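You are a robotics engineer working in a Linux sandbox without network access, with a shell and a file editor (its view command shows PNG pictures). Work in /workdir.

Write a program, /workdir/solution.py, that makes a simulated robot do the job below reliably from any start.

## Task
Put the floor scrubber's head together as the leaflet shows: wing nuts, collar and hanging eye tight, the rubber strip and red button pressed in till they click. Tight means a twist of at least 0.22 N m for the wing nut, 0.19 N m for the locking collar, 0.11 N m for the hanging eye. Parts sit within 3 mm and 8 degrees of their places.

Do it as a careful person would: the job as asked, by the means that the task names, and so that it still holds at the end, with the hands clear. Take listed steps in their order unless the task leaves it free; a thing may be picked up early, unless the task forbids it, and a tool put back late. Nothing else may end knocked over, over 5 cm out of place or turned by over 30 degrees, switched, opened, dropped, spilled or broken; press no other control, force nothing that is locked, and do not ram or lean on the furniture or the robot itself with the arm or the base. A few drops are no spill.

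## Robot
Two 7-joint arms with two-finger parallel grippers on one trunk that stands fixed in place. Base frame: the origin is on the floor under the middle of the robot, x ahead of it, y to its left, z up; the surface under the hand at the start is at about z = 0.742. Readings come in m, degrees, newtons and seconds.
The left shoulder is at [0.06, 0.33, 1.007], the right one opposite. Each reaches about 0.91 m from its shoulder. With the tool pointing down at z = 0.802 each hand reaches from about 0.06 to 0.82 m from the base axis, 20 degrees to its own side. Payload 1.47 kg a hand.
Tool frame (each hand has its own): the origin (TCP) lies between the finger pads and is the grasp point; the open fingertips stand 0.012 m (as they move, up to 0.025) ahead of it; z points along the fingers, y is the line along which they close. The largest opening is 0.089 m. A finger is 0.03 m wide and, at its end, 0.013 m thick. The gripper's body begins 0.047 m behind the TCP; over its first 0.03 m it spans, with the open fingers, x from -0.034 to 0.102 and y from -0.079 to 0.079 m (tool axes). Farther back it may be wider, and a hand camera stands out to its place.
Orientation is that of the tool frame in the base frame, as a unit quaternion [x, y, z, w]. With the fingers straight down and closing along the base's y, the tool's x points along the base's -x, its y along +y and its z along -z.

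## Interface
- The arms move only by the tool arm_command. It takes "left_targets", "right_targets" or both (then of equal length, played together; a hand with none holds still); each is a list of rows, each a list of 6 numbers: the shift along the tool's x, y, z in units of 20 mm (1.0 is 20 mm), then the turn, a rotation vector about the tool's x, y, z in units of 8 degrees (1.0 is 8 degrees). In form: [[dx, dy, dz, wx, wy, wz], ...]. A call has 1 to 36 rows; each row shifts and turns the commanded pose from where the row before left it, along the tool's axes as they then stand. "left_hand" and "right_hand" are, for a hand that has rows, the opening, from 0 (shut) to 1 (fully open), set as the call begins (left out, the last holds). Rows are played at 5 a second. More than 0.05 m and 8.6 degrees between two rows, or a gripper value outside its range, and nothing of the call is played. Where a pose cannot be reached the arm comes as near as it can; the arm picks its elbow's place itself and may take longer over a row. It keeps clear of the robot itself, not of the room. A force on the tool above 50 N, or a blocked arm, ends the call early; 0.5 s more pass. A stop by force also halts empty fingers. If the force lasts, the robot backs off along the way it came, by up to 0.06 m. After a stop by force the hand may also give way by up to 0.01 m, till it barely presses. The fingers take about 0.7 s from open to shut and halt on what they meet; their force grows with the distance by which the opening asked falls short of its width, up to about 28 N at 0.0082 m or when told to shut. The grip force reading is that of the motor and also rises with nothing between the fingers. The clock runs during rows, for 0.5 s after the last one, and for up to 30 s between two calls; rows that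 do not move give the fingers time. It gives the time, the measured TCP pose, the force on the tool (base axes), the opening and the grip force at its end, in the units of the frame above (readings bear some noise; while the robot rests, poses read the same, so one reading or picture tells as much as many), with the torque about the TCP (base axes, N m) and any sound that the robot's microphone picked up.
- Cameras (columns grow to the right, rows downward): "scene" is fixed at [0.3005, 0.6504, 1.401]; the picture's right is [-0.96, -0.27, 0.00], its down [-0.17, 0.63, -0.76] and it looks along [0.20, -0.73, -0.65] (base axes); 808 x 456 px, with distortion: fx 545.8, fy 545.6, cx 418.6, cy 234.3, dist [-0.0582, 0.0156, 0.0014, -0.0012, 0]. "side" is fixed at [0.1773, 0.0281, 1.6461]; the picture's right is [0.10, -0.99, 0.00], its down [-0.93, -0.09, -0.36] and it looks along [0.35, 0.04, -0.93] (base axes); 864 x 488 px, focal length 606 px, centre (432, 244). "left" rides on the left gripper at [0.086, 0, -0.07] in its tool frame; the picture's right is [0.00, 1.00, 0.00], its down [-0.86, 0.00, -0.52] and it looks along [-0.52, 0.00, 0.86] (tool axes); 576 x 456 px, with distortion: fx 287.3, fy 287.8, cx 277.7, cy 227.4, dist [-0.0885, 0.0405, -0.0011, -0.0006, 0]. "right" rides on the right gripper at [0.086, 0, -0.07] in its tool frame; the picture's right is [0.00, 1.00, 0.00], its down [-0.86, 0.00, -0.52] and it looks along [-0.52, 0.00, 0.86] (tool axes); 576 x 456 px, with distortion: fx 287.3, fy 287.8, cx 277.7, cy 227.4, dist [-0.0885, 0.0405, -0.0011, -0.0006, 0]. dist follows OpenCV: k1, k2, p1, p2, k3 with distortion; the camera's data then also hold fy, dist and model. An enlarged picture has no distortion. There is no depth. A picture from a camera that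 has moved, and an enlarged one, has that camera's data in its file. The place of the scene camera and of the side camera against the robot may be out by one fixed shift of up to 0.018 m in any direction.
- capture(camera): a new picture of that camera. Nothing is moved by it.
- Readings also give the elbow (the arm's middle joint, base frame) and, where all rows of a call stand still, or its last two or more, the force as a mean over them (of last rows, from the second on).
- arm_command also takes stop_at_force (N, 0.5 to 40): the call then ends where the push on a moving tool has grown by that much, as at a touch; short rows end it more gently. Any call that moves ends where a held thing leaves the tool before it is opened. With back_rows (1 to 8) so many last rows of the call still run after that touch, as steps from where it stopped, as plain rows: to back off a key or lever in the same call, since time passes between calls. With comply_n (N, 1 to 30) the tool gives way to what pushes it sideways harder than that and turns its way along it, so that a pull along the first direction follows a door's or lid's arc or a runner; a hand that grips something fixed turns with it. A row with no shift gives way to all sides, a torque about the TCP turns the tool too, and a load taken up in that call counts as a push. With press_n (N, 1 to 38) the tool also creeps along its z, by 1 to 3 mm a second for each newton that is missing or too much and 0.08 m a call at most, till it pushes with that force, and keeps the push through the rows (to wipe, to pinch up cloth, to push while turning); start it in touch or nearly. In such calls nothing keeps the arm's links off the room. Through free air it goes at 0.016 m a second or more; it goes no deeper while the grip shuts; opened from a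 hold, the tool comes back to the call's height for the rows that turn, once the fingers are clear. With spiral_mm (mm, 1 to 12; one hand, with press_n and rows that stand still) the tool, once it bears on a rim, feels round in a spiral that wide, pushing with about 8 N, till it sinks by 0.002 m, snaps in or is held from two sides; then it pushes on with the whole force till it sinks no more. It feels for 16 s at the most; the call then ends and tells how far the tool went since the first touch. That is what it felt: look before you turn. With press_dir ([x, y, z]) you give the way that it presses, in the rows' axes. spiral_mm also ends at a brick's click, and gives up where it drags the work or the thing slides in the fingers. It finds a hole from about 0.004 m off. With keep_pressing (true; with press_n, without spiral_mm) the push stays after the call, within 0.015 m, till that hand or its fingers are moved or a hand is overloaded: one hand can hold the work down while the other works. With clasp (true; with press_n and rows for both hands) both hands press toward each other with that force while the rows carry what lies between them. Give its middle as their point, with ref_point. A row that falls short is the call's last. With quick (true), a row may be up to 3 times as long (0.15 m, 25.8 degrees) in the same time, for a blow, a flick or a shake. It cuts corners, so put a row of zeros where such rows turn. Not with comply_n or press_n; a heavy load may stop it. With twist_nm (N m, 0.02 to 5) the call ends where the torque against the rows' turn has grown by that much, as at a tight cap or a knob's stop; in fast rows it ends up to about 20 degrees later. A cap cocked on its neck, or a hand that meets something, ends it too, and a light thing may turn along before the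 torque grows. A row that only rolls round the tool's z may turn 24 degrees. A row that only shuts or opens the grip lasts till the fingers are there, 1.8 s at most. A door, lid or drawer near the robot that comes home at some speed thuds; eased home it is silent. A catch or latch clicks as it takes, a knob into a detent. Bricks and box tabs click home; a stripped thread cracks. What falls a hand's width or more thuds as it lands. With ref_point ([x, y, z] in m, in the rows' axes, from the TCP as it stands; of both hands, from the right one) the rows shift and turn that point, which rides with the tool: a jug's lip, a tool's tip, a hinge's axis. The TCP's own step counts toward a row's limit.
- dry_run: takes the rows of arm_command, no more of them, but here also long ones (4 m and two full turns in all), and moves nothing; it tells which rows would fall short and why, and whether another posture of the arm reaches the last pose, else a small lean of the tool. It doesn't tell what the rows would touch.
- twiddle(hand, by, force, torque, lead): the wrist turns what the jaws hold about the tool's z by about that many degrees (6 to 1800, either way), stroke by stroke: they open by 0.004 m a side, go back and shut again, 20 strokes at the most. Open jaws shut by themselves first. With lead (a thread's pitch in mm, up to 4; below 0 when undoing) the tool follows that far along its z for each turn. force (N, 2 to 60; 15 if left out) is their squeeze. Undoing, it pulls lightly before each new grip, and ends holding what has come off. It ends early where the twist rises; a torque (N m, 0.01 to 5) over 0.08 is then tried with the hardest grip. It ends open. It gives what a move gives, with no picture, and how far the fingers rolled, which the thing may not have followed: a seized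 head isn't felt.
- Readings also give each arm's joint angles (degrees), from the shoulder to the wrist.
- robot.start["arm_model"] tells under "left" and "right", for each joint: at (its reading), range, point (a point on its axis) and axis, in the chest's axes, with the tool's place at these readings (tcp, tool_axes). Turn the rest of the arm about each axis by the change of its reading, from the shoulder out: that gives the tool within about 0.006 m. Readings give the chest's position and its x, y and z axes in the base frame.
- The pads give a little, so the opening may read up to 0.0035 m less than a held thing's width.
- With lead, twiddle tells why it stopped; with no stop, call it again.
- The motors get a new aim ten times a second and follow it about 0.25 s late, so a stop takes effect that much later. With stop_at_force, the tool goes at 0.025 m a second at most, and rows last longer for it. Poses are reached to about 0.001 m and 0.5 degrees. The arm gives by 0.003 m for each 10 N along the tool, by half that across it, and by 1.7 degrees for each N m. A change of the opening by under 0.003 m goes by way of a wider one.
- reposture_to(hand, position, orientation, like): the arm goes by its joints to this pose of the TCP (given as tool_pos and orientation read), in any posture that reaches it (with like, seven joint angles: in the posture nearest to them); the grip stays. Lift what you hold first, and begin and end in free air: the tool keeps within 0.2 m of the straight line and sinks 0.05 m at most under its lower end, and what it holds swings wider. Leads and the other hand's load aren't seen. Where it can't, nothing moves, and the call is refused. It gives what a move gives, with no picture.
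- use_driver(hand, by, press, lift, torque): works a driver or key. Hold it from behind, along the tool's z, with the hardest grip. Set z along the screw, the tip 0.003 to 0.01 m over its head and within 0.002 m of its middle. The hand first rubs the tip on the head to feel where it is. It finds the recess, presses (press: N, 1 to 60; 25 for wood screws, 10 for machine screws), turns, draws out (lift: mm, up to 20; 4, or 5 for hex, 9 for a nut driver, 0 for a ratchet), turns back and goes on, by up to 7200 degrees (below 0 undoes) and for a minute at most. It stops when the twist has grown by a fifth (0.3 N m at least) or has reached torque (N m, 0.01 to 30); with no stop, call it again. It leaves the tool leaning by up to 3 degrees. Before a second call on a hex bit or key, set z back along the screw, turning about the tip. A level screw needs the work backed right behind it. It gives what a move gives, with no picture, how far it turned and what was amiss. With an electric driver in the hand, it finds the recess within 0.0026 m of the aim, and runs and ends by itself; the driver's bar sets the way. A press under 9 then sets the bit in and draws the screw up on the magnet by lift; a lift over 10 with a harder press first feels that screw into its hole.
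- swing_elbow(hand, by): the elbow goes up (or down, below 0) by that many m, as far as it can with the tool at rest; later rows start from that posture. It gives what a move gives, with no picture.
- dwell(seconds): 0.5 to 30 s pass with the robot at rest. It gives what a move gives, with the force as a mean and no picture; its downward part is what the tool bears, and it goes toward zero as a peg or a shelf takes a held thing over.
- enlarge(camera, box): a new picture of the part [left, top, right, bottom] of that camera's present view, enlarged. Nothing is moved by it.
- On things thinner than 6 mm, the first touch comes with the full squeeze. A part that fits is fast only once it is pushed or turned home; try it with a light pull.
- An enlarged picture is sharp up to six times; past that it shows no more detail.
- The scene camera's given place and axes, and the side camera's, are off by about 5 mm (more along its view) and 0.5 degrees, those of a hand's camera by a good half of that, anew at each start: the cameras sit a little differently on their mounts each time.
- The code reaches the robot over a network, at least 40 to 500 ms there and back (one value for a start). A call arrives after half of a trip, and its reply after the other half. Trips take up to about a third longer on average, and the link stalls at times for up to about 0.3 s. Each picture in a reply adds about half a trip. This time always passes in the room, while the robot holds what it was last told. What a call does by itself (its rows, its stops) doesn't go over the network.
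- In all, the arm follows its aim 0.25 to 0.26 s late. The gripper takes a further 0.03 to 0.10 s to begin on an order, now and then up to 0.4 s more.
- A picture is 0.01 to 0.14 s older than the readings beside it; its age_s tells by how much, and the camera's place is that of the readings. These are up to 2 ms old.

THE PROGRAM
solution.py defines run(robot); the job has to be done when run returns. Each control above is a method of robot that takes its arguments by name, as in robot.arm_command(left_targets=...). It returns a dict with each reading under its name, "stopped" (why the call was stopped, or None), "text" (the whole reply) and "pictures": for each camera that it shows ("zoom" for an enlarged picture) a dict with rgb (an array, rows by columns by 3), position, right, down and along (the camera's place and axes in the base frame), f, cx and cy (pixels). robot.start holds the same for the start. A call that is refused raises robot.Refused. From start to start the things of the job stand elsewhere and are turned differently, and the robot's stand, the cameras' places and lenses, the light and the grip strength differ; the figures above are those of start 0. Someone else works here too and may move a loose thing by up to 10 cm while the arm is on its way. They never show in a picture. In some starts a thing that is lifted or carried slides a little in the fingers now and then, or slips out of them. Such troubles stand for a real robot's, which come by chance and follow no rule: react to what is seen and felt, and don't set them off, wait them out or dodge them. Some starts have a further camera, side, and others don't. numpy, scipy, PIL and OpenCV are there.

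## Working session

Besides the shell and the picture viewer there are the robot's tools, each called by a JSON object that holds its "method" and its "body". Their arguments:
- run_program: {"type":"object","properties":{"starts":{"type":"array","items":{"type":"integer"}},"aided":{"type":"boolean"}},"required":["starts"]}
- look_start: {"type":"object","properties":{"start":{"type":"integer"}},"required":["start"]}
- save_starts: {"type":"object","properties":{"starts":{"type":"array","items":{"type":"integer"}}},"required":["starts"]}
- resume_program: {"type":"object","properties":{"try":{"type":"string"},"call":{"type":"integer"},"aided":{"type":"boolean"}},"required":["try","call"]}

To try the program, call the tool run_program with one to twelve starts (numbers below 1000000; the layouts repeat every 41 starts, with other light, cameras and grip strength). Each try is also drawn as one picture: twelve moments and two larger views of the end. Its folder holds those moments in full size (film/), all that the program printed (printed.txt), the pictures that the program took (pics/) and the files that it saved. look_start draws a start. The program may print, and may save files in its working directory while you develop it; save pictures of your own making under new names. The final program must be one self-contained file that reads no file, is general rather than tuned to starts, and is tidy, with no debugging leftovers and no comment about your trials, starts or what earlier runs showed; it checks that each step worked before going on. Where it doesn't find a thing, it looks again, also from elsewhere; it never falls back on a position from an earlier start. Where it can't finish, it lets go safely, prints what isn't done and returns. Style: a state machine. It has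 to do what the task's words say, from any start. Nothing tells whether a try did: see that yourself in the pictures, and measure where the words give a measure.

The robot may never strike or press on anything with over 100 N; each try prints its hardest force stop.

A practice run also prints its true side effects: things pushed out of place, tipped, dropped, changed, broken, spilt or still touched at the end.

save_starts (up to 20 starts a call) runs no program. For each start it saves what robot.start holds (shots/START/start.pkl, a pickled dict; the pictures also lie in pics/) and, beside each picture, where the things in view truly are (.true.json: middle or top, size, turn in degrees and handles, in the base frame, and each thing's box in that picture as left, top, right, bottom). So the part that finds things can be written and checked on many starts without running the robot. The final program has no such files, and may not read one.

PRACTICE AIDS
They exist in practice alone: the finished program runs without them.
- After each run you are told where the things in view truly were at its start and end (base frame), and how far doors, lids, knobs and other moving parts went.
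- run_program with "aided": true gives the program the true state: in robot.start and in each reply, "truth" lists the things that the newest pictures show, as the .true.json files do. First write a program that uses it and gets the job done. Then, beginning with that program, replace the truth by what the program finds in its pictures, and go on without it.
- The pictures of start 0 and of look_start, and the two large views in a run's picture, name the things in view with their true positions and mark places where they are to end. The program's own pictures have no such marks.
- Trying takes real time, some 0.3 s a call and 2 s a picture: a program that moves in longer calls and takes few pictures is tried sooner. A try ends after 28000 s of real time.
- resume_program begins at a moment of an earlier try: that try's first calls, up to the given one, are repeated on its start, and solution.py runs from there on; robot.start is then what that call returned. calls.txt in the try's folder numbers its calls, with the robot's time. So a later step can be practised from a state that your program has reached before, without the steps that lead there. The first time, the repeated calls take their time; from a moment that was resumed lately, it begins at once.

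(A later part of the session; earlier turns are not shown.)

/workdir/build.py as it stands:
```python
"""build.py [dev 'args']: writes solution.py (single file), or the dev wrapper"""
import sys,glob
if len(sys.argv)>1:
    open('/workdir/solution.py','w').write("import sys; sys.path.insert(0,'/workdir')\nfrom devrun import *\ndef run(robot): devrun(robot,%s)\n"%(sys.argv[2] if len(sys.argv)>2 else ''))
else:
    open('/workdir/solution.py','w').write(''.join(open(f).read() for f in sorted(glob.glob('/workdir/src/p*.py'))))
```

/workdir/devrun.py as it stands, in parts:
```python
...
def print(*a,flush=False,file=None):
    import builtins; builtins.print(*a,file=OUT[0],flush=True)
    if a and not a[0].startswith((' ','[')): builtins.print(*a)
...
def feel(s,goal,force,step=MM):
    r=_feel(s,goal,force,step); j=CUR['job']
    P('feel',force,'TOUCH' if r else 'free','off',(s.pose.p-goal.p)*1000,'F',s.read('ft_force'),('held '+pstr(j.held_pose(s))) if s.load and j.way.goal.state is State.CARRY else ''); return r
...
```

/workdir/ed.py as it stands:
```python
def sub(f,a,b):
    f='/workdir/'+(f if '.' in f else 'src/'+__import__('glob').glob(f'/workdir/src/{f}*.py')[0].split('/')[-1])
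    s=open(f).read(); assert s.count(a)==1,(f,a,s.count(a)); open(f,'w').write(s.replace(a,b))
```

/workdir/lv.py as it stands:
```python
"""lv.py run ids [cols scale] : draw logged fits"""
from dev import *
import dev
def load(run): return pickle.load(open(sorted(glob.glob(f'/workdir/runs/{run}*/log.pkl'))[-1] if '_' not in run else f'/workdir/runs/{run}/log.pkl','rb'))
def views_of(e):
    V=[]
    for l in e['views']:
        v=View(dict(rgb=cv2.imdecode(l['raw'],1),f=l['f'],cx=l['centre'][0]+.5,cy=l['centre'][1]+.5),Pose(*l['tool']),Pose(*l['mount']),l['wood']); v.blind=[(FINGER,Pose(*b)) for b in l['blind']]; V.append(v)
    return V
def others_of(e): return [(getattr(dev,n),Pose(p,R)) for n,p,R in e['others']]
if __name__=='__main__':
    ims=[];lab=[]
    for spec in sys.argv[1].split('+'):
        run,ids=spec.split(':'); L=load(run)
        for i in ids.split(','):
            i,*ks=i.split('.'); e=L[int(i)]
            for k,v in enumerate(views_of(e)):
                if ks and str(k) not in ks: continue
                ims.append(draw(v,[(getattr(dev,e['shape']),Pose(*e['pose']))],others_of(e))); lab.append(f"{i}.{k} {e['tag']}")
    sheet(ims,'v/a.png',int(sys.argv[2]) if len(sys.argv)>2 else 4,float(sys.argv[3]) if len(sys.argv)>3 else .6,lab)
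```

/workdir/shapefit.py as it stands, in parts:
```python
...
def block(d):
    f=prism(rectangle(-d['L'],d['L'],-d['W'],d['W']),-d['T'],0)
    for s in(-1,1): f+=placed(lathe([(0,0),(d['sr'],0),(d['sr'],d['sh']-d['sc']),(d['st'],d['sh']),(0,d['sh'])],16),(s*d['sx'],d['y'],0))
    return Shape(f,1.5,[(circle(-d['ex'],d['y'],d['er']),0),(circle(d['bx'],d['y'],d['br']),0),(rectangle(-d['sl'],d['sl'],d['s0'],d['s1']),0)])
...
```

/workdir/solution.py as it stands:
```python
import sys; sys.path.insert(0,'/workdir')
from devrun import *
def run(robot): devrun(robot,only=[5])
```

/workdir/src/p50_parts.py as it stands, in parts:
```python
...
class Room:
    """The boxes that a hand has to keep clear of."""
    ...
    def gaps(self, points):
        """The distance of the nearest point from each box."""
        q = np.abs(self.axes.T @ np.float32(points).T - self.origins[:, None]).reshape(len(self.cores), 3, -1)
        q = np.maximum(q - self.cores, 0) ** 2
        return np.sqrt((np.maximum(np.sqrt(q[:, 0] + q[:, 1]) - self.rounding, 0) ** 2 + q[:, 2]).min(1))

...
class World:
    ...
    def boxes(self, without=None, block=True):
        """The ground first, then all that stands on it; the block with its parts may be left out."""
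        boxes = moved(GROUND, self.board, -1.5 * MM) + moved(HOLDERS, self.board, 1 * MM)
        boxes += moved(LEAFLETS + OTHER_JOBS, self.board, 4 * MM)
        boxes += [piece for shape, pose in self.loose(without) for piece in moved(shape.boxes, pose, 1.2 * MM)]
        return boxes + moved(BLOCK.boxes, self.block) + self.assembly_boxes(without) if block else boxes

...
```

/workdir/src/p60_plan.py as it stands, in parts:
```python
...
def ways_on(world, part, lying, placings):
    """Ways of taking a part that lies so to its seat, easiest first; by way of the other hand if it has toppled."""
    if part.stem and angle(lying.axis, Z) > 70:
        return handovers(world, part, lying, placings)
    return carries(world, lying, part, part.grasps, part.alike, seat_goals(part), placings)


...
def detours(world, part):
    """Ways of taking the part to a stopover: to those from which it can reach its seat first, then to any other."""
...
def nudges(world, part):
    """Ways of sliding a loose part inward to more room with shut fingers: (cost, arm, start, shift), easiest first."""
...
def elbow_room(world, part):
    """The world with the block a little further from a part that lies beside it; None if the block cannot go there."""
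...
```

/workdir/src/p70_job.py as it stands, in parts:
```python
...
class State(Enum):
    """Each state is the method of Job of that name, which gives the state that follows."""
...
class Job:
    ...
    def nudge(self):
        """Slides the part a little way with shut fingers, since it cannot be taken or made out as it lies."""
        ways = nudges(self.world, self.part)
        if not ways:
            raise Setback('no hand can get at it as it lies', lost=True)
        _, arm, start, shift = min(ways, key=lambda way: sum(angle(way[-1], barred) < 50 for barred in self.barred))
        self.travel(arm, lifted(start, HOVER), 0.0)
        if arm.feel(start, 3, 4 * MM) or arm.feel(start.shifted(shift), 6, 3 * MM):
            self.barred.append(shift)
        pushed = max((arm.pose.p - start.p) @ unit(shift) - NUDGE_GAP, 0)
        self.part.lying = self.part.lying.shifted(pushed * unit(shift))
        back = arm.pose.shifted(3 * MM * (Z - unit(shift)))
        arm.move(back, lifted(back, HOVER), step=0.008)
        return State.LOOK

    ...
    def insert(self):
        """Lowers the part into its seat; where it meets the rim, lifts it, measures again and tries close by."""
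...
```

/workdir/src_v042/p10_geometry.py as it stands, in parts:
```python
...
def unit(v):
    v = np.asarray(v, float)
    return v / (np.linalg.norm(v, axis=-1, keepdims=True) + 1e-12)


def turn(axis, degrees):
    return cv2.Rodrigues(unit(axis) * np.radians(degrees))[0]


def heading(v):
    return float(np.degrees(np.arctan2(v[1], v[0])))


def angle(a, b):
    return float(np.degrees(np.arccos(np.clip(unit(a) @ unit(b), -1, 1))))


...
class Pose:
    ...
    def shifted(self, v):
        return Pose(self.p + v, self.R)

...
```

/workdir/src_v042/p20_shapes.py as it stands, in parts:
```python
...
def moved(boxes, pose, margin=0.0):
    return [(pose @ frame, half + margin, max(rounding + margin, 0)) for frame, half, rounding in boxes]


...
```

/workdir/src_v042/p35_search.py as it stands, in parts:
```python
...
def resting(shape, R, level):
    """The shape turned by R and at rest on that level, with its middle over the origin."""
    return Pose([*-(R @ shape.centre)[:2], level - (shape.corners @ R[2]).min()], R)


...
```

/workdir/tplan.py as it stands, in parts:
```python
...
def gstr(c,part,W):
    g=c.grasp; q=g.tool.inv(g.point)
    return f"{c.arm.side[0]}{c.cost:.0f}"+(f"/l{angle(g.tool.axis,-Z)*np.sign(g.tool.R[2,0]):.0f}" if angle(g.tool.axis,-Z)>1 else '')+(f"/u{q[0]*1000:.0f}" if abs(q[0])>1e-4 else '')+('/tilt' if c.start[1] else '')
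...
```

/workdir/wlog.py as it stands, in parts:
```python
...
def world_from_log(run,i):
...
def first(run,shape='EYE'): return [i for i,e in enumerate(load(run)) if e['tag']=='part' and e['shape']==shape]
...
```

{"method": "run_program", "body": {"starts": [90,91,103,109], "aided": true}}

```text
start 90: the program ran to its end; ended at 429 s after 165 calls; force stops 0; side effects: none; picture: runs/043_start90/film.png
truly, at the start (base frame, m): scrubber block middle [0.631, 0.131, 0.78], turned -93.0 degrees; socket plate middle [0.552, 0.267, 0.766], turned 81.0 degrees; collet middle [0.537, 0.139, 0.755], turned -149.0 degrees; wing nut middle [0.628, -0.035, 0.754], turned 30.0 degrees; wing nut middle [0.672, -0.112, 0.754], turned 64.0 degrees; locking collar middle [0.555, 0.009, 0.755], turned 172.0 degrees; rubber strip middle [0.71, 0.19, 0.76], turned -90.0 degrees; colour button middle [0.588, -0.086, 0.753], turned 170.0 degrees; hanging eye middle [0.522, -0.087, 0.748], turned -83.0 degrees; rail post middle [0.465, -0.188, 0.827], turned -90.0 degrees; rail post middle [0.465, -0.248, 0.827], turned -90.0 degrees; short peg middle [0.375, -0.188, 0.782], turned -90.0 degrees; short peg middle [0.375, -0.245, 0.782], turned -90.0 degrees; short peg middle [0.31, -0.188, 0.782], turned -90.0 degrees; short peg middle [0.31, -0.245, 0.782], turned -90.0 degrees; drainer frame middle [0.375, -0.45, 0.76], turned -90.0 degrees
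truly, at the end (base frame, m): scrubber block middle [0.631, 0.132, 0.78], turned -93.0 degrees; socket plate middle [0.552, 0.267, 0.766], turned 81.0 degrees; collet middle [0.537, 0.139, 0.755], turned -149.0 degrees; wing nut middle [0.628, -0.035, 0.754], turned 30.0 degrees; wing nut middle [0.672, -0.112, 0.754], turned 64.0 degrees; locking collar middle [0.555, 0.009, 0.755], turned 172.0 degrees; rubber strip middle [0.71, 0.19, 0.76], turned -90.0 degrees; colour button middle [0.588, -0.086, 0.753], turned 170.0 degrees; hanging eye middle [0.63, 0.25, 0.805], turned -178.0 degrees; cross handle middle [0.612, 0.565, 0.888], turned -90.0 degrees; chrome shroud middle [0.612, 0.565, 0.855], turned -90.0 degrees; brass headgear middle [0.612, 0.565, 0.863], turned -90.0 degrees; tap stand middle [0.61, 0.565, 0.793], turned -90.0 degrees; plate drainer leaflet middle [0.739, -0.45, 0.873], turned -90.0 degrees; cloth rail middle [0.53, -0.45, 0.759], turned -90.0 degrees; new washer middle [0.575, 0.43, 0.757], turned -90.0 degrees
The scrubber head is put together.

start 91: the program ran to its end; ended at 326 s after 154 calls; force stops 0; side effects: none; picture: runs/043_start91/film.png
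truly, at the start (base frame, m): scrubber block middle [0.59, 0.083, 0.78], turned -84.0 degrees; socket plate middle [0.514, 0.182, 0.766], turned -91.0 degrees; collet middle [0.488, 0.29, 0.753], turned 56.0 degrees; wing nut middle [0.506, 0.058, 0.754], turned 15.0 degrees; wing nut middle [0.592, -0.083, 0.754], turned -13.0 degrees; locking collar middle [0.491, -0.032, 0.755], turned -88.0 degrees; rubber strip middle [0.66, 0.14, 0.76], turned -90.0 degrees; colour button middle [0.594, -0.125, 0.753], turned -136.0 degrees; hanging eye middle [0.478, -0.113, 0.749], turned 94.0 degrees; rail post middle [0.415, -0.238, 0.827], turned -90.0 degrees; rail post middle [0.415, -0.298, 0.827], turned -90.0 degrees; short peg middle [0.325, -0.238, 0.782], turned -90.0 degrees; cross handle middle [0.562, 0.515, 0.888], turned -90.0 degrees; new washer middle [0.525, 0.38, 0.757], turned -90.0 degrees; short peg middle [0.26, -0.238, 0.782], turned -90.0 degrees; chrome shroud middle [0.562, 0.515, 0.855], turned -90.0 degrees
truly, at the end (base frame, m): scrubber block middle [0.59, 0.083, 0.78], turned -85.0 degrees; socket plate middle [0.514, 0.182, 0.766], turned -91.0 degrees; collet middle [0.488, 0.29, 0.753], turned 56.0 degrees; wing nut middle [0.506, 0.058, 0.754], turned 15.0 degrees; wing nut middle [0.592, -0.083, 0.754], turned -13.0 degrees; locking collar middle [0.491, -0.032, 0.755], turned -88.0 degrees; rubber strip middle [0.66, 0.14, 0.76], turned -90.0 degrees; colour button middle [0.594, -0.125, 0.753], turned -136.0 degrees; hanging eye middle [0.572, 0.2, 0.805], turned 11.0 degrees; cross handle middle [0.562, 0.515, 0.888], turned -90.0 degrees; chrome shroud middle [0.562, 0.515, 0.855], turned -90.0 degrees; brass headgear middle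 [0.562, 0.515, 0.863], turned -90.0 degrees; plate drainer leaflet middle [0.689, -0.5, 0.873], turned -90.0 degrees; tap stand middle [0.56, 0.515, 0.793], turned -90.0 degrees; cloth rail middle [0.48, -0.5, 0.759], turned -90.0 degrees; spare tap leaflet middle [0.786, 0.515, 0.873], turned -90.0 degrees
The scrubber head is put together.

start 103: the program ran to its end; ended at 346 s after 162 calls; force stops 0; side effects: none; picture: runs/043_start103/film.png
truly, at the start (base frame, m): scrubber block middle [0.697, 0.134, 0.78], turned -90.0 degrees; socket plate middle [0.614, 0.322, 0.766], turned 81.0 degrees; collet middle [0.625, 0.069, 0.755], turned -44.0 degrees; wing nut middle [0.689, 0.376, 0.754], turned 140.0 degrees; wing nut middle [0.662, -0.047, 0.754], turned -103.0 degrees; locking collar middle [0.739, -0.104, 0.755], turned -77.0 degrees; rubber strip middle [0.76, 0.19, 0.76], turned -90.0 degrees; colour button middle [0.621, 0.145, 0.753], turned 171.0 degrees; hanging eye middle [0.573, -0.086, 0.749], turned 88.0 degrees; rail post middle [0.515, -0.188, 0.827], turned -90.0 degrees; short peg middle [0.36, -0.188, 0.782], turned -90.0 degrees; short peg middle [0.425, -0.188, 0.782], turned -90.0 degrees; rail post middle [0.515, -0.248, 0.827], turned -90.0 degrees; short peg middle [0.36, -0.245, 0.782], turned -90.0 degrees; short peg middle [0.425, -0.245, 0.782], turned -90.0 degrees; new washer middle [0.625, 0.43, 0.757], turned -90.0 degrees
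truly, at the end (base frame, m): scrubber block middle [0.697, 0.134, 0.78], turned -90.0 degrees; socket plate middle [0.614, 0.322, 0.766], turned 81.0 degrees; collet middle [0.625, 0.069, 0.755], turned -44.0 degrees; wing nut middle [0.689, 0.376, 0.754], turned 140.0 degrees; wing nut middle [0.662, -0.047, 0.754], turned -103.0 degrees; locking collar middle [0.739, -0.104, 0.755], turned -77.0 degrees; rubber strip middle [0.76, 0.19, 0.76], turned -90.0 degrees; colour button middle [0.621, 0.145, 0.753], turned 171.0 degrees; hanging eye middle [0.69, 0.252, 0.805], turned 8.0 degrees; cross handle middle [0.662, 0.565, 0.888], turned -90.0 degrees; chrome shroud middle [0.662, 0.565, 0.855], turned -90.0 degrees; brass headgear middle [0.662, 0.565, 0.863], turned -90.0 degrees; cloth rail middle [0.58, -0.45, 0.759], turned -90.0 degrees; tap stand middle [0.66, 0.565, 0.793], turned -90.0 degrees; new washer middle [0.625, 0.43, 0.757], turned -90.0 degrees; drainer frame middle [0.425, -0.45, 0.76], turned -90.0 degrees
The scrubber head is put together.

start 109: the program ran to its end; ended at 352 s after 150 calls; force stops 0; side effects: none; picture: runs/043_start109/film.png
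truly, at the start (base frame, m): scrubber block middle [0.593, -0.08, 0.78], turned -91.0 degrees; socket plate middle [0.556, 0.181, 0.766], turned 85.0 degrees; collet middle [0.5, -0.111, 0.755], turned 152.0 degrees; wing nut middle [0.65, 0.222, 0.754], turned 55.0 degrees; wing nut middle [0.611, -0.296, 0.75], turned 154.0 degrees; locking collar middle [0.47, -0.286, 0.755], turned -76.0 degrees; rubber strip middle [0.66, 0.04, 0.76], turned -90.0 degrees; colour button middle [0.528, 0.001, 0.753], turned -28.0 degrees; hanging eye middle [0.541, -0.254, 0.749], turned 176.0 degrees; rail post middle [0.415, -0.338, 0.827], turned -90.0 degrees; rail post middle [0.415, -0.398, 0.827], turned -90.0 degrees; short peg middle [0.325, -0.338, 0.782], turned -90.0 degrees; short peg middle [0.26, -0.338, 0.782], turned -90.0 degrees; short peg middle [0.325, -0.395, 0.782], turned -90.0 degrees; floor scrubber leaflet middle [0.786, -0.045, 0.873], turned -90.0 degrees; new washer middle [0.525, 0.28, 0.757], turned -90.0 degrees
truly, at the end (base frame, m): scrubber block middle [0.593, -0.08, 0.78], turned -91.0 degrees; socket plate middle [0.556, 0.181, 0.766], turned 85.0 degrees; collet middle [0.5, -0.111, 0.755], turned 152.0 degrees; wing nut middle [0.65, 0.222, 0.754], turned 55.0 degrees; wing nut middle [0.611, -0.296, 0.75], turned 154.0 degrees; locking collar middle [0.47, -0.286, 0.755], turned -76.0 degrees; rubber strip middle [0.66, 0.04, 0.76], turned -90.0 degrees; colour button middle [0.528, 0.001, 0.753], turned -28.0 degrees; hanging eye middle [0.587, 0.038, 0.805], turned 170.0 degrees; cross handle middle [0.562, 0.415, 0.888], turned -90.0 degrees; chrome shroud middle [0.562, 0.415, 0.855], turned -90.0 degrees; plate drainer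 leaflet middle [0.689, -0.6, 0.873], turned -90.0 degrees; tap stand middle [0.56, 0.415, 0.793], turned -90.0 degrees; rail post middle [0.415, -0.398, 0.827], turned -90.0 degrees; scrap dish middle [0.545, 0.57, 0.755], turned -90.0 degrees; cloth rail middle [0.48, -0.6, 0.759], turned -90.0 degrees
The scrubber head is put together.
```

```bash
cd /workdir; python build.py; for s in 90 91 103 109; do echo == $s; awk '/LOOK hanging eye/{f=1} /SCREW/{f=0} f' runs/043_start$s/dev.txt | cut -c1-190 | sed 's/  */ /g'; done
```

```text
== 90
[127s real 311 sim 75 c47] LOOK hanging eye
 part #11 q0.67 [539.66 -84.49 753.5 ] yaw -83.3 tilt 102.8 err[0.17 0.37 1.51] tt101
[167s real 328 sim 88 c51] PLAN hanging eye
[167s real 334 sim 88 c52] PICK hanging eye
 left cost 4.2 w25.5 point in tool [ 0. 0. 22.37] lean -103 picklean 0 spin 49 (0, 0) SET_DOWN 0
 feel 3 free off [ 0.06 -0.27 -0.59] F [0.6 0.2 0.7] 
 feel 2.5 TOUCH off [ 1.56 -0.37 1.25] F [0.1 0. 0.5] 
 grip w 25.7 ff 22.3
 hand #12 q0.59 d[-0.29 0.1 -0.26] r[-5.45 -1.92 0.53] err[1.06 0.36 0.9 ] tt100
[189s real 342 sim 96 c59] SET_DOWN hanging eye
 feel 3 free off [ 1.13 0.01 -0.36] F [-0.3 0.5 0.2] 
 feel 2 TOUCH off [ 0.14 -1.34 8.89] F [ 0.8 0.6 -0.2] 
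[203s real 350 sim 104 c65] LOOK hanging eye
 part #13 q0.66 [564.59 83.34 752.89] yaw -91.3 tilt 100.4 err[-0.17 -0.08 0.64] tt99
[211s real 359 sim 109 c69] PLAN hanging eye
[221s real 363 sim 112 c71] PICK hanging eye
 right cost 7.3 w4.2 point in tool [-12.5 -0. 19.57] lean -100 picklean 0 spin -40 (0, 0) HAND_OVER 0
 feel 3 free off [ 0.25 -0.63 -0.58] F [-1.2 0.5 0.1] 
 feel 2.5 free off [-0.35 0.27 0.32] F [ 0.4 0.3 -0.4] 
 grip w 5.1 ff 20.7
 hand #14 q0.50 d[0.34 0.12 0.41] r[ 1.18 -1.38 -1.36] err[ 0.21 -0.59 0.57] tt99
[239s real 374 sim 122 c79] HAND_OVER hanging eye
 hand #15 q0.53 d[-0.14 0.01 -0.16] r[ 0.38 -0.46 2.33] err[-0.02 -0.52 0.2 ] tt50
 feel 3 free off [0.75 0.56 0.34] F [-0.3 -0.3 -0.3] 
 grip w 25.6 ff 22.2
 hand #16 q0.66 d[0.03 0.02 0.06] r[ 0.99 -0.68 5.29] err[-0.48 0.07 0.33] tt50
[262s real 392 sim 138 c89] CARRY hanging eye
 BLOCK #17 q0.68 moved [-0.23 -0.32] -0.04
 hand #18 q0.67 d[-0.02 0.07 0. ] r[ 0.24 -0.01 -0.38] err[-0.14 -0.36 0.14] tt1
[271s real 405 sim 150 c95] INSERT hanging eye
 feel 2 TOUCH off [-1.05 -0.73 4.67] F [ 0.3 1.1 -0.3] held [-1.22 -0.65 -1.02] yaw -0.1 tilt 0.3
 feel 5 free off [-0.25 0.07 1.37] F [-1.8 -1.4 1. ] held [-0.2 -0.15 -4.33] yaw -0.1 tilt 0.3
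[286s real 412 sim 156 c101] CHECK hanging eye
 BLOCK #19 q0.72 moved [-0.18 -0.36] -0.10
 BLOCK #20 q0.75 moved [0.27 0.41] 0.17
 seated #21 q0.69 [-0.22 0.08 -4.51] yaw 89.2 tilt 0.3 err[-0.26 0.36 -0.44] tt0
== 91
[99s real 309 sim 65 c49] LOOK hanging eye
 part #10 q0.67 [ 459.67 -114.14 751.41] yaw 94.3 tilt 98.7 err[-0.52 0.19 -0.32] tt99
[137s real 325 sim 78 c53] PLAN hanging eye
[147s real 330 sim 81 c55] PICK hanging eye
 right cost 8.3 w4.2 point in tool [12.5 -0. 19.57] lean 99 picklean 0 spin -25 (0, 0) HAND_OVER 0
 feel 3 free off [ 0.23 1.01 -0.42] F [ 0.2 -0.3 0.8] 
 feel 2.5 free off [ 0.13 0.11 -0.32] F [ 0.7 -0.5 -0.5] 
 grip w 4.8 ff 25.9
 hand #11 q0.70 d[-0.06 0.02 0.04] r[-2.95 0.59 0.41] err[ 0.15 0.3 -0.49] tt99
[159s real 337 sim 87 c62] HAND_OVER hanging eye
 hand #12 q0.72 d[-0.07 -0. 0.05] r[-0.19 0.11 -0.35] err[-0.36 0.02 -0.18] tt51
 feel 3 free off [-0.06 -0.11 0.23] F [ 0.7 0.2 -0.8] 
 grip w 25.3 ff 28.1
 hand #13 q0.67 d[ 0.1 -0.07 0.12] r[ 0.13 -0.92 -0.05] err[-0.51 -0.16 -0.27] tt51
[179s real 351 sim 100 c72] CARRY hanging eye
 BLOCK #14 q0.68 moved [0.28 0.27] 0.03
 hand #15 q0.65 d[ 0. -0.02 -0.02] r[-0.15 -0.16 -0.29] err[ 0.1 -0.13 0. ] tt0
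[191s real 363 sim 110 c78] INSERT hanging eye
 feel 2 TOUCH off [0.76 0.29 5.24] F [0. 0. 0.1] held [ 0.53 0.15 -0.46] yaw -0.1 tilt 0.4
 BLOCK #16 q0.65 moved [-0.11 0.05] -0.09
 hand #17 q0.65 d[ 0.01 0.01 -0.01] r[0.18 0.05 0.01] err[ 0.54 -0. 0.32] tt0
 feel 2 TOUCH off [-0.32 0.25 0.95] F [0.6 0.6 0. ] held [-0.18 0.04 -4.75] yaw 0.0 tilt 0.4
[205s real 376 sim 122 c89] CHECK hanging eye
 BLOCK #18 q0.69 moved [-0.24 0.05] 0.11
 BLOCK #19 q0.63 moved [-0.38 -0.11] -0.03
 seated #20 q0.62 [ 0.11 0.03 -5.08] yaw 90.8 tilt 0.4 err[-0.42 0.74 -1.02] tt0
== 103
[91s real 295 sim 60 c49] LOOK hanging eye
 part #10 q0.69 [591.53 -86.08 752.89] yaw -91.1 tilt 101.5 err[0.82 0.23 0.29] tt100
[129s real 312 sim 73 c53] PLAN hanging eye
[129s real 318 sim 73 c54] PICK hanging eye
 left cost 3.8 w25.5 point in tool [ 0. -0. 22.37] lean -101 picklean 0 spin 38 (0, 0) SET_DOWN 0
 feel 3 free off [-0.29 0.28 -0.56] F [ 0.5 -1.6 -0.3] 
 feel 2.5 free off [-0.09 -0.02 1.21] F [-0.8 1.5 1.6] 
 grip w 25.6 ff 28.0
 hand #11 q0.59 d[ 0.02 -0.18 0.03] r[ 3.53 -1.52 -0.51] err[0.38 0.29 0.03] tt100
[148s real 325 sim 80 c61] SET_DOWN hanging eye
 feel 3 free off [-0.59 0.53 -0.68] F [ 0.1 -0.5 -0.3] 
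 feel 2 TOUCH off [0.43 0.21 7.4 ] F [ 0.3 -0.1 0.2] 
[158s real 331 sim 86 c66] LOOK hanging eye
 part #12 q0.72 [610.24 217.06 752.4 ] yaw -46.0 tilt 100.1 err[0.33 0.82 0.24] tt99
[165s real 339 sim 90 c70] PLAN hanging eye
[173s real 342 sim 92 c72] PICK hanging eye
 right cost 11.1 w4.2 point in tool [-12.5 -0. 22.07] lean -84 picklean 16 spin -1 (0, 0) HAND_OVER 0
 feel 3 free off [ 0.07 0.31 -0.57] F [-0.5 -0.8 0.2] 
 feel 2.5 free off [0.07 0.11 0.43] F [0.6 0.1 0.3] 
 grip w 5.0 ff 26.7
 hand #13 q0.51 d[-2.66 0.29 2.33] r[-0.64 -1.59 -0.25] err[-0.45 -1.1 -1.56] tt99
[188s real 353 sim 99 c80] HAND_OVER hanging eye
 hand #14 q0.48 d[ 0.04 -0.02 0.03] r[1.1 0.11 0.04] err[-0.1 2.54 -0.51] tt44
 feel 3 free off [ 0.1 -0.2 1.01] F [ 0. 0.5 -0.1] 
 grip w 25.8 ff 27.8
 hand #15 q0.71 d[ 1.55 -0.22 1.93] r[-0.17 -0.19 2.53] err[ 0.28 -0.01 0.09] tt44
[211s real 378 sim 115 c89] CARRY hanging eye
 BLOCK #16 q0.68 moved [-0.27 0.14] 0.10
 hand #17 q0.70 d[ 0.05 -0.01 0.05] r[-0.05 0.22 -0.29] err[ 0.43 0.51 -0.8 ] tt1
[223s real 391 sim 126 c95] INSERT hanging eye
 feel 2 free off [ 0.85 -0.43 0.73] F [ 1. -0.1 -0.2] held [ 0.74 -0.28 -4.97] yaw 0.1 tilt 0.2
[230s real 396 sim 131 c99] CHECK hanging eye
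 BLOCK #18 q0.62 moved [ 0.57 -0.07] -0.37
 BLOCK #19 q0.77 moved [-0.2 -0.09] 0.08
 seated #20 q0.70 [-0.16 0.43 -5.33] yaw 90.4 tilt 1.1 err[-0.27 0.59 -1.27] tt0
== 109
[108s real 300 sim 69 c49] LOOK hanging eye
 reposture_to left [ -0.9 11.9 -22.3] [-18.7 11.1 -2.4]
 part #10 q0.68 [ 539.25 -272.07 751.51] yaw 175.9 tilt 98.7 err[-0.47 -0.26 -0.22] tt99
[155s real 320 sim 85 c55] PLAN hanging eye
[155s real 321 sim 85 c56] PICK hanging eye
 right cost 7.1 w4.2 point in tool [-12.5 0. 19.57] lean -99 picklean 0 spin -100 (0, 0) HAND_OVER 0
 feel 3 free off [ 0.58 0.54 -0.63] F [ 0. 0.3 -0.3] 
 feel 2.5 free off [ 0.78 -0.46 -0.33] F [ 0. -0.7 0.4] 
 grip w 4.7 ff 25.7
 hand #11 q0.47 d[0.06 0.02 0.11] r[-4.16 -1. 0.5 ] err[ 0.4 -0.54 0. ] tt97
[170s real 331 sim 91 c63] HAND_OVER hanging eye
 hand #12 q0.53 d[-0.09 0.04 -0.1 ] r[-0.98 0.23 0.28] err[ 0.26 -0.48 0.01] tt50
 feel 3 free off [ 0.3 0.18 -0.83] F [0.2 0.8 0.4] 
 grip w 25.6 ff 28.1
 hand #13 q0.69 d[ 0.12 -0.04 0.11] r[ 0.03 -1.06 -0.75] err[-0.2 -0.68 -0.15] tt50
[191s real 345 sim 104 c72] CARRY hanging eye
 BLOCK #14 q0.76 moved [ 0.67 -0.03] -0.03
 hand #15 q0.67 d[ 0.07 -0.02 0.07] r[ 0.1 0.17 -0.03] err[-0.41 -0.69 -0.41] tt1
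[199s real 356 sim 113 c78] INSERT hanging eye
 feel 2 TOUCH off [ 0.89 -0.23 4.11] F [ 0.1 0.1 -0.6] held [ 0.79 0.09 -1.59] yaw -0.1 tilt 0.2
 feel 5 free off [-0.41 0.07 0.51] F [-0.3 0.9 -1. ] held [-0.43 0.04 -5.19] yaw -0.1 tilt 0.1
[211s real 362 sim 119 c83] CHECK hanging eye
 BLOCK #16 q0.76 moved [0.17 0.19] 0.30
 BLOCK #17 q0.66 moved [-0.55 -0.02] -0.01
 seated #18 q0.67 [ 0.02 0.22 -5.75] yaw 74.6 tilt 0.5 err[ 0.34 0.01 -1.68] tt0
```

```bash
cd /workdir && python - <<'E'
from ed import sub
sub('p70','arm.feel(start.shifted(shift), 6, 3 * MM)','arm.feel(start.shifted(shift), 5)')
E
python q.py 042 46 54 64 82 94 140 | grep -v "twists\|SCREW" | cut -c1-190
```

```text
== 042_start46
[346s c49] SORT socket plate
    wing nut [ 458.16 -178.61 749.95] yaw 144.4 tilt 97.4 err[-33.22 63.26 -1.31] tt0
[1109s c85] LOOK wing nut
    part #17 q0.32 [ 459.99 -169.58 741.72] yaw 126.3 tilt 62.9 err[-30.25 69.86 -3.84] tt0
    left j [ 39.8 41.9 15.5 83.5 -12.3 56.4 7.1] p [ 455.2 -164.3 817.4] aimgap 0.1 F [ 0.9 -0.1 -1.3]
    right j [-17.5 11.1 -3.7 91.2 0.6 77.8 -0.2] p [ 559.9 -520.1 1040.5] aimgap 1.1 F [-0.4 -0.3 0.3]
    >>> wing nut, look: it is not where it was seen
[1146s c89] RECOVER wing nut
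[2740s c587] LOOK red button
    part #77 q0.00 [ 534.96 -190.39 753.61] yaw 96.7 tilt 108.3 err[-87.56 -53.29 -2.22] tt90
    left j [-13.7 10.5 -8. 92.5 1.8 76.8 -1.3] p [ 558.6 518.9 1038.3] aimgap 0.2 F [-0.6 0. -0.5]
    right j [-12.5 21.5 29.1 118.1 -14.5 43.8 -96.1] p [ 551.7 -195.1 821.3] aimgap 0.6 F [1. 0.2 0.7]
    >>> red button, look: it is not where it was seen
[2754s c592] RECOVER red button
[2997s c624] PICK red button
    right cost 11.9 w17.8 point in tool [-5. 0. 22.5] lean 90 picklean 0 spin -17 (0, 0) side None
[3007s c632] SET_DOWN red button
[3057s c645] PICK red button
    right cost 9.9 w17.8 point in tool [-9. 0. 22.5] lean -8 picklean 55 spin -32 (270, 0) side 0
    hand #82 q0.52 d[ 1. 0.15 -0.84] r[ 1.13 -3.01 -0.09] err[-0.52 0.33 0.05] tt62
[3100s c669] PRESS red button
    snap
[3180s c711] INSERT_STRIP rubber strip
    snap
[3197s c719] CHECK rubber strip
    BLOCK #95 q0.46 moved [ 7.26 -0.92] -0.21
[1490s real 3247 sim 1425 c727] FINISH rubber strip
    >>> The scrubber head is put together.
== 042_start54
[1272s c88] PICK wing nut
    left j [ 19.3 39.7 -17.3 89.6 13.6 53. 89.6] p [672.5 269.6 806.6] aimgap 0.1 F [ 0.2 0.4 -0.2]
    right j [-20.3 11.2 -0.5 91.1 0. 77.9 0.2] p [ 559.6 -520.2 1039.8] aimgap 0.8 F [ 0.6 0.4 -0.2]
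    >>> wing nut, pick: it has been moved
[1276s c90] RECOVER wing nut
[3127s c617] INSERT red button
    snap
[3226s c648] MAKE_ROOM rubber strip
[3299s c672] PICK rubber strip
    left cost 9.6 w6.0 point in tool [-5. 0. 22.17] lean 0 picklean 0 spin 98 (180, 0) side 1
[3331s c690] INSERT_STRIP rubber strip
    snap
[3352s c698] CHECK rubber strip
    BLOCK #91 q0.49 moved [ 5.94 -0.26] -0.38
    seated #93 q0.31 [-0.17 0.44 -9.13] yaw 179.9 tilt 2.0 err[-0.44 1.16 0.86] tt0
[1673s real 3383 sim 1634 c706] FINISH rubber strip
    >>> The scrubber head is put together.
== 042_start64
[2256s c467] LOOK hanging eye
    part #61 q0.70 [ 672.16 -233.8 739.32] yaw 179.5 tilt 0.0 err[ 0.16 0.2 -1.61] tt0
[2585s c599] PRESS red button
    snap
[2651s c621] PICK rubber strip
    left cost 9.4 w6.0 point in tool [-5. 0. 22.17] lean 0 picklean 0 spin 107 (180, 0) side 1
[2668s c633] CARRY rubber strip
    hand #88 q0.33 d[ 0.79 0.1 -0. ] r[0.04 0. 0.14] err[-0.47 0.52 2.56] tt4
[2692s c640] INSERT_STRIP rubber strip
    snap
[2711s c648] CHECK rubber strip
    BLOCK #89 q0.48 moved [ 5.35 -0.87] -0.04
[1382s real 2748 sim 1420 c656] FINISH rubber strip
    >>> The scrubber head is put together.
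== 042_start82
[1003s c49] LOOK socket plate
    part #10 q0.28 [527.97 154.15 741.31] yaw 88.2 tilt 0.0 err[-2.03 1.15 -2.69] tt0
[1064s c56] PICK socket plate
    hand #11 q0.49 d[ 1.05 -0.1 -1.39] r[-0.04 -0.14 0.87] err[0.11 0.45 0.46] tt0
[1246s c95] CARRY wing nut
    !! left arm_command stopped in row 8 (left hand): the held thing left the tool; the commanded pose is now the measured one []
    left j [ 33.1 11.4 -17. 125. -18.6 44.1 41.9] p [534.6 238.5 852.6] aimgap 0.0 F [ 0.2 0. -0.5]
    right j [-19.7 11.2 -1.2 91.1 0.2 77.9 -0.3] p [ 560.1 -520. 1040. ] aimgap 0.5 F [ 0.3 0.7 -0.4]
    >>> wing nut, carry: the part slipped out of the fingers
[1249s c96] RECOVER wing nut
[1616s c130] PICK wing nut
    left cost 18.7 w33.8 point in tool [12.5 0. 21.93] lean 57 picklean 38 spin 42 (0, 0) side 0
    hand #21 q0.57 d[-0.21 -0.25 -0.17] r[ 6.51 -1.87 -6.52] err[ 0.02 -0.29 0.03] tt97
[2628s c504] CARRY hanging eye
    hand #65 q0.69 d[-0.4 0.08 -0.57] r[-4.71 0.41 0.38] err[ 0.14 -1.29 -1.36] tt5
[2877s c580] PICK red button
    hand #75 q0.51 d[ 0.76 0.64 -1.26] r[ 1.78 -1.57 -0.1 ] err[-0.06 1.18 1.73] tt0
[2902s c592] INSERT red button
    snap
[2985s c632] INSERT_STRIP rubber strip
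    snap
[3006s c640] CHECK rubber strip
    BLOCK #85 q0.47 moved [5.63 0.78] -0.33
    seated #87 q0.30 [ 0.82 0.65 -8.73] yaw -179.7 tilt 0.5 err[-0.03 -0.15 1.27] tt0
[1378s real 3032 sim 1386 c648] FINISH rubber strip
    >>> The scrubber head is put together.
== 042_start94
[2425s c552] PICK red button
    left cost 8.5 w17.8 point in tool [-5. 0. 22.5] lean 16 picklean 16 spin 3 (165, 0) side 0
[2434s c559] CARRY red button
    hand #76 q0.58 d[ 0.14 -0.17 0.02] r[-3.24 -0.08 -0.95] err[-0.37 0.54 1.1 ] tt1
[2465s c578] PRESS red button
    snap
[2489s c591] LOOK rubber strip
    part #83 q0.32 [760.27 190.98 744. ] yaw 89.8 tilt 0.0 err[0.27 0.98 0. ] tt0
[2511s c600] PICK rubber strip
    left cost 10.4 w6.0 point in tool [-5. 0. 22.17] lean 0 picklean 0 spin 98 (180, 0) side -1
    hand #84 q0.38 d[-1.43 -0.17 -0. ] r[0.23 0. 0.22] err[-0.42 -0.01 0.65] tt1
[2539s c619] INSERT_STRIP rubber strip
    snap
[2558s c627] CHECK rubber strip
    BLOCK #87 q0.44 moved [-4.36 -0.35] 0.20
[1181s real 2591 sim 1270 c635] FINISH rubber strip
    >>> The scrubber head is put together.
== 042_start140
[1009s c49] LOOK socket plate
    part #10 q0.14 [555.37 233.45 757.39] yaw 9.4 tilt 92.7 err[-4.03 42.77 -9.65] tt0
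    left j [ 8.7 17.2 2.4 119. -0.9 44. -14.3] p [555.2 233.8 830.7] aimgap 0.1 F [0. 0.2 0.9]
    right j [-19.8 11.1 -1.2 91.3 0.4 77.7 -0.2] p [ 559.9 -519.8 1040. ] aimgap 0.7 F [-0.6 0.5 0.6]
    >>> socket plate, look: it is not where it was seen
[1063s c55] RECOVER socket plate
[1599s c106] INSERT socket plate
    3 touches
[2840s c607] PICK red button
    hand #79 q0.60 d[ 0.16 -0.12 -0.18] r[-3.51 -0.98 -0.05] err[-0.7 0.18 0.38] tt0
[2866s c620] INSERT red button
    snap
[2885s c633] LOOK rubber strip
    part #85 q0.30 [709.89 189.69 744. ] yaw 90.0 tilt 0.0 err[-0.11 -0.31 0. ] tt0
[2957s c642] MAKE_ROOM rubber strip
[3042s c686] INSERT_STRIP rubber strip
    snap
[3059s c694] CHECK rubber strip
    BLOCK #92 q0.45 moved [5.83 0.97] -0.19
    seated #94 q0.19 [ 0.17 0.26 -7.32] yaw -179.9 tilt 0.7 err[ 0.4 -0.57 2.68] tt0
    left j [23. 39. 0.7 71.4 -0.3 69.7 76.2] p [654.9 71.4 908.3] aimgap 0.6 F [ 0.1 0. -0.7]
    right j [-23.6 11. 3.2 91.9 -0.6 77.3 0.7] p [ 558.8 -519.3 1036.9] aimgap 0.4 F [-0.2 -0.1 0.2]
    >>> rubber strip, check: it does not sit in its seat
[3090s c702] RECOVER rubber strip
[3172s c730] CHECK rubber strip
    seated #97 q0.32 [ -0.06 0.08 -10.82] yaw 179.9 tilt 1.0 err[ 0.32 -0.42 -0.82] tt0
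[1396s real 3231 sim 1388 c739] FINISH rubber strip
    >>> The scrubber head is put together.
```

```bash
cd /workdir && cat > mc.py <<'E'
"""mc.py part_index seed n : drops a part at random beside the block and follows the planner"""
from wlog import *
def follow(W,p):
    out=[]; slides=stop=0
    for _ in range(8):
        direct=stop>=3 or not p.sunken
        w=next(ways_on(W,p,p.lying,{}),None) if direct else None
        cost=w.cost if w else np.inf; R=elbow_room(W,p) if slides<3 else None
        if direct and cost>12 and R and not slides:
            e=next(ways_on(R,p,p.lying,{}),None)
            if e and e.cost<cost-4: W.block=R.block; slides+=1; out.append('slide'); continue
        w=w or next(detours(W,p),None)
        hem=Room(moved(BLOCK.boxes,W.block)).gaps(p.lying(p.shape.corners)).min()<.05
        if not w and hem and R: W.block=R.block; slides+=1; out.append('slide!'); continue
        if w and w.goal.state is not State.SET_DOWN: return out+['OK '+gstr(w,p,W)]
        stop+=1
        if w: p.lying=w.goal.pose; out.append('via '+gstr(w,p,W)+'>t%.0f'%angle(p.lying.axis,Z)); continue
        N=nudges(W,p)
        if not N: return out+['STUCK']
        p.lying=p.lying.shifted(unit(N[0][-1])*NUDGE); out.append('nudge(%.0f)'%heading(N[0][-1]))
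    return out+['LOOP']
if __name__=='__main__':
    k,seed,n=map(int,sys.argv[1:4]); rng=np.random.default_rng(seed)
    for t in range(n):
        run=rng.choice(['042_start90','042_start91','042_start103','042_start109','042_start82','042_start54'])
        W,p=world_from_log(run,first(run,'NUT')[1] if k==2 else first(run,{3:'COLLET',4:'COLLAR',5:'EYE',6:'BUTTON'}[k])[0]) if k!=6 or run not in('042_start90','042_start103') else world_from_log('042_start94',first('042_start94','BUTTON')[0])
        room=Room(W.boxes(without=p)[len(GROUND):])
        while True:
            tilt=p.kind.ways[rng.integers(len(p.kind.ways))][0]
            if p.shape is EYE: tilt=max(w for w,_ in p.kind.ways)
            xy=W.block((rng.uniform(-.17,.17),rng.choice([-1,1],p=[.7,.3])*rng.uniform(.03,.075),0))
            pose=resting(p.shape,turn(Z,rng.uniform(0,360))@turn(X,tilt),BOARD_LEVEL).shifted(xy*[1,1,0])
            if room.gaps(pose(p.shape.corners)).min()>0 and abs(W.board.inv(xy)[0])<.1: break
        p.lying=pose; t0=time.time(); loc=W.block.inv(xy)[:2]*1000; hd=heading(W.block.R.T@pose.axis)
        r=follow(W,p); print(run[4:],p.name,'at',loc.round(),'tilt %.0f hd %.0f'%(tilt,hd),r,'%.0fs'%(time.time()-t0),flush=True)
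E
export OMP_NUM_THREADS=1 OPENBLAS_NUM_THREADS=1
python - <<'E'
import sys; sys.path.insert(0,'/workdir')
from mc import *
for i in (67,68):
    W,p=world_from_log('042_start90',i); print(follow(W,p))
E
(timeout 400 python mc.py 5 0 16 > /tmp/mc5.txt 2>&1 &) ; timeout 400 python mc.py 6 0 16 > /tmp/mc6.txt 2>&1; sleep 20; cat /tmp/mc5.txt /tmp/mc6.txt
```

```text
['slide!', 'via l10/l97/u9>t99', 'OK r8/l-99/u-12']
['slide!', 'nudge(80)', 'nudge(80)', 'STUCK']
start54 hanging eye at [36. 54.] tilt 99 hd -27 ['slide!', 'slide!', 'STUCK'] 12s
start54 hanging eye at [-169.   32.] tilt 99 hd -101 ['via l15/l-94/u12>t99', 'OK r8/l-99/u-12'] 6s
start82 hanging eye at [-160.  -60.] tilt 99 hd -129 ['slide', 'OK l9/l-99/u-12'] 3s
start91 hanging eye at [  9. -52.] tilt 99 hd -45 ['slide!', 'via l13/l83/u9>t99', 'OK r8/l-99/u-12'] 14s
start90 hanging eye at [-48. -44.] tilt 99 hd -141 ['via l16/l-94/u12>t99', 'slide', 'OK r9/l-83/u-12'] 14s
start109 hanging eye at [-150.  -37.] tilt 99 hd 164 ['via l6/l-97>t99', 'OK r7/l-99/u-12'] 6s
start54 hanging eye at [-92. -48.] tilt 99 hd 68 ['via l14/l97/u12>t99', 'OK r8/l-99/u-12'] 4s
start54 hanging eye at [ 27. -60.] tilt 99 hd 68 ['OK r9/l99/u12'] 1s
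start82 hanging eye at [-46. -58.] tilt 99 hd -28 ['slide!', 'via l10/l-97/u9>t99', 'OK r9/l-83/u-12'] 13s
start103 hanging eye at [ 88. -72.] tilt 99 hd 23 ['slide', 'OK r8/l99/u12'] 2s
start90 hanging eye at [-147.  -49.] tilt 99 hd -7 ['via l7/l-83/u-12>t99', 'OK r9/l-83/u-12'] 6s
start54 hanging eye at [-82. -70.] tilt 99 hd 78 ['via l7/l97>t99', 'OK r8/l-99/u-12'] 5s
start109 hanging eye at [ 21. -49.] tilt 99 hd -64 ['slide!', 'via l14/l83/u9>t99', 'OK r7/l-99/u-12'] 11s
start82 hanging eye at [-121.  -71.] tilt 99 hd 14 ['OK l8/l99/u12'] 1s
start54 hanging eye at [-143.  -42.] tilt 99 hd -110 ['via l4/l-99>t99', 'OK r8/l-99/u-12'] 4s
start109 hanging eye at [-4. 65.] tilt 99 hd 113 ['slide!', 'via r14/l97/u12>t99', 'OK r7/l-99/u-12'] 8s
start54 red button at [36. 54.] tilt 90 hd -27 ['slide!', 'slide!', 'STUCK'] 48s
start54 red button at [-169.   32.] tilt 63 hd -101 ['via l28/l-24/u-12>t0', 'OK r5/l8'] 33s
```

```bash
cd /workdir && pgrep -af "mc.py|python" ; awk 'length>120 {print FILENAME": "FNR": "length}' src/*.py; wc -l src/*.py; cat build.py; ls runs | tail -5
```

```text
src/p50_parts.py: 109: 121
src/p60_plan.py: 46: 121
    97 src/p10_geometry.py
   217 src/p20_shapes.py
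   209 src/p30_vision.py
   141 src/p35_search.py
   324 src/p40_arm.py
   190 src/p50_parts.py
   205 src/p55_sight.py
   329 src/p60_plan.py
   616 src/p70_job.py
  2328 total
"""build.py [dev 'args']: writes solution.py (single file), or the dev wrapper"""
import sys,glob
if len(sys.argv)>1:
    open('/workdir/solution.py','w').write("import sys; sys.path.insert(0,'/workdir')\nfrom devrun import *\ndef run(robot): devrun(robot,%s)\n"%(sys.argv[2] if len(sys.argv)>2 else ''))
else:
    open('/workdir/solution.py','w').write(''.join(open(f).read() for f in sorted(glob.glob('/workdir/src/p*.py'))))
042_start94
043_start103
043_start109
043_start90
043_start91
```

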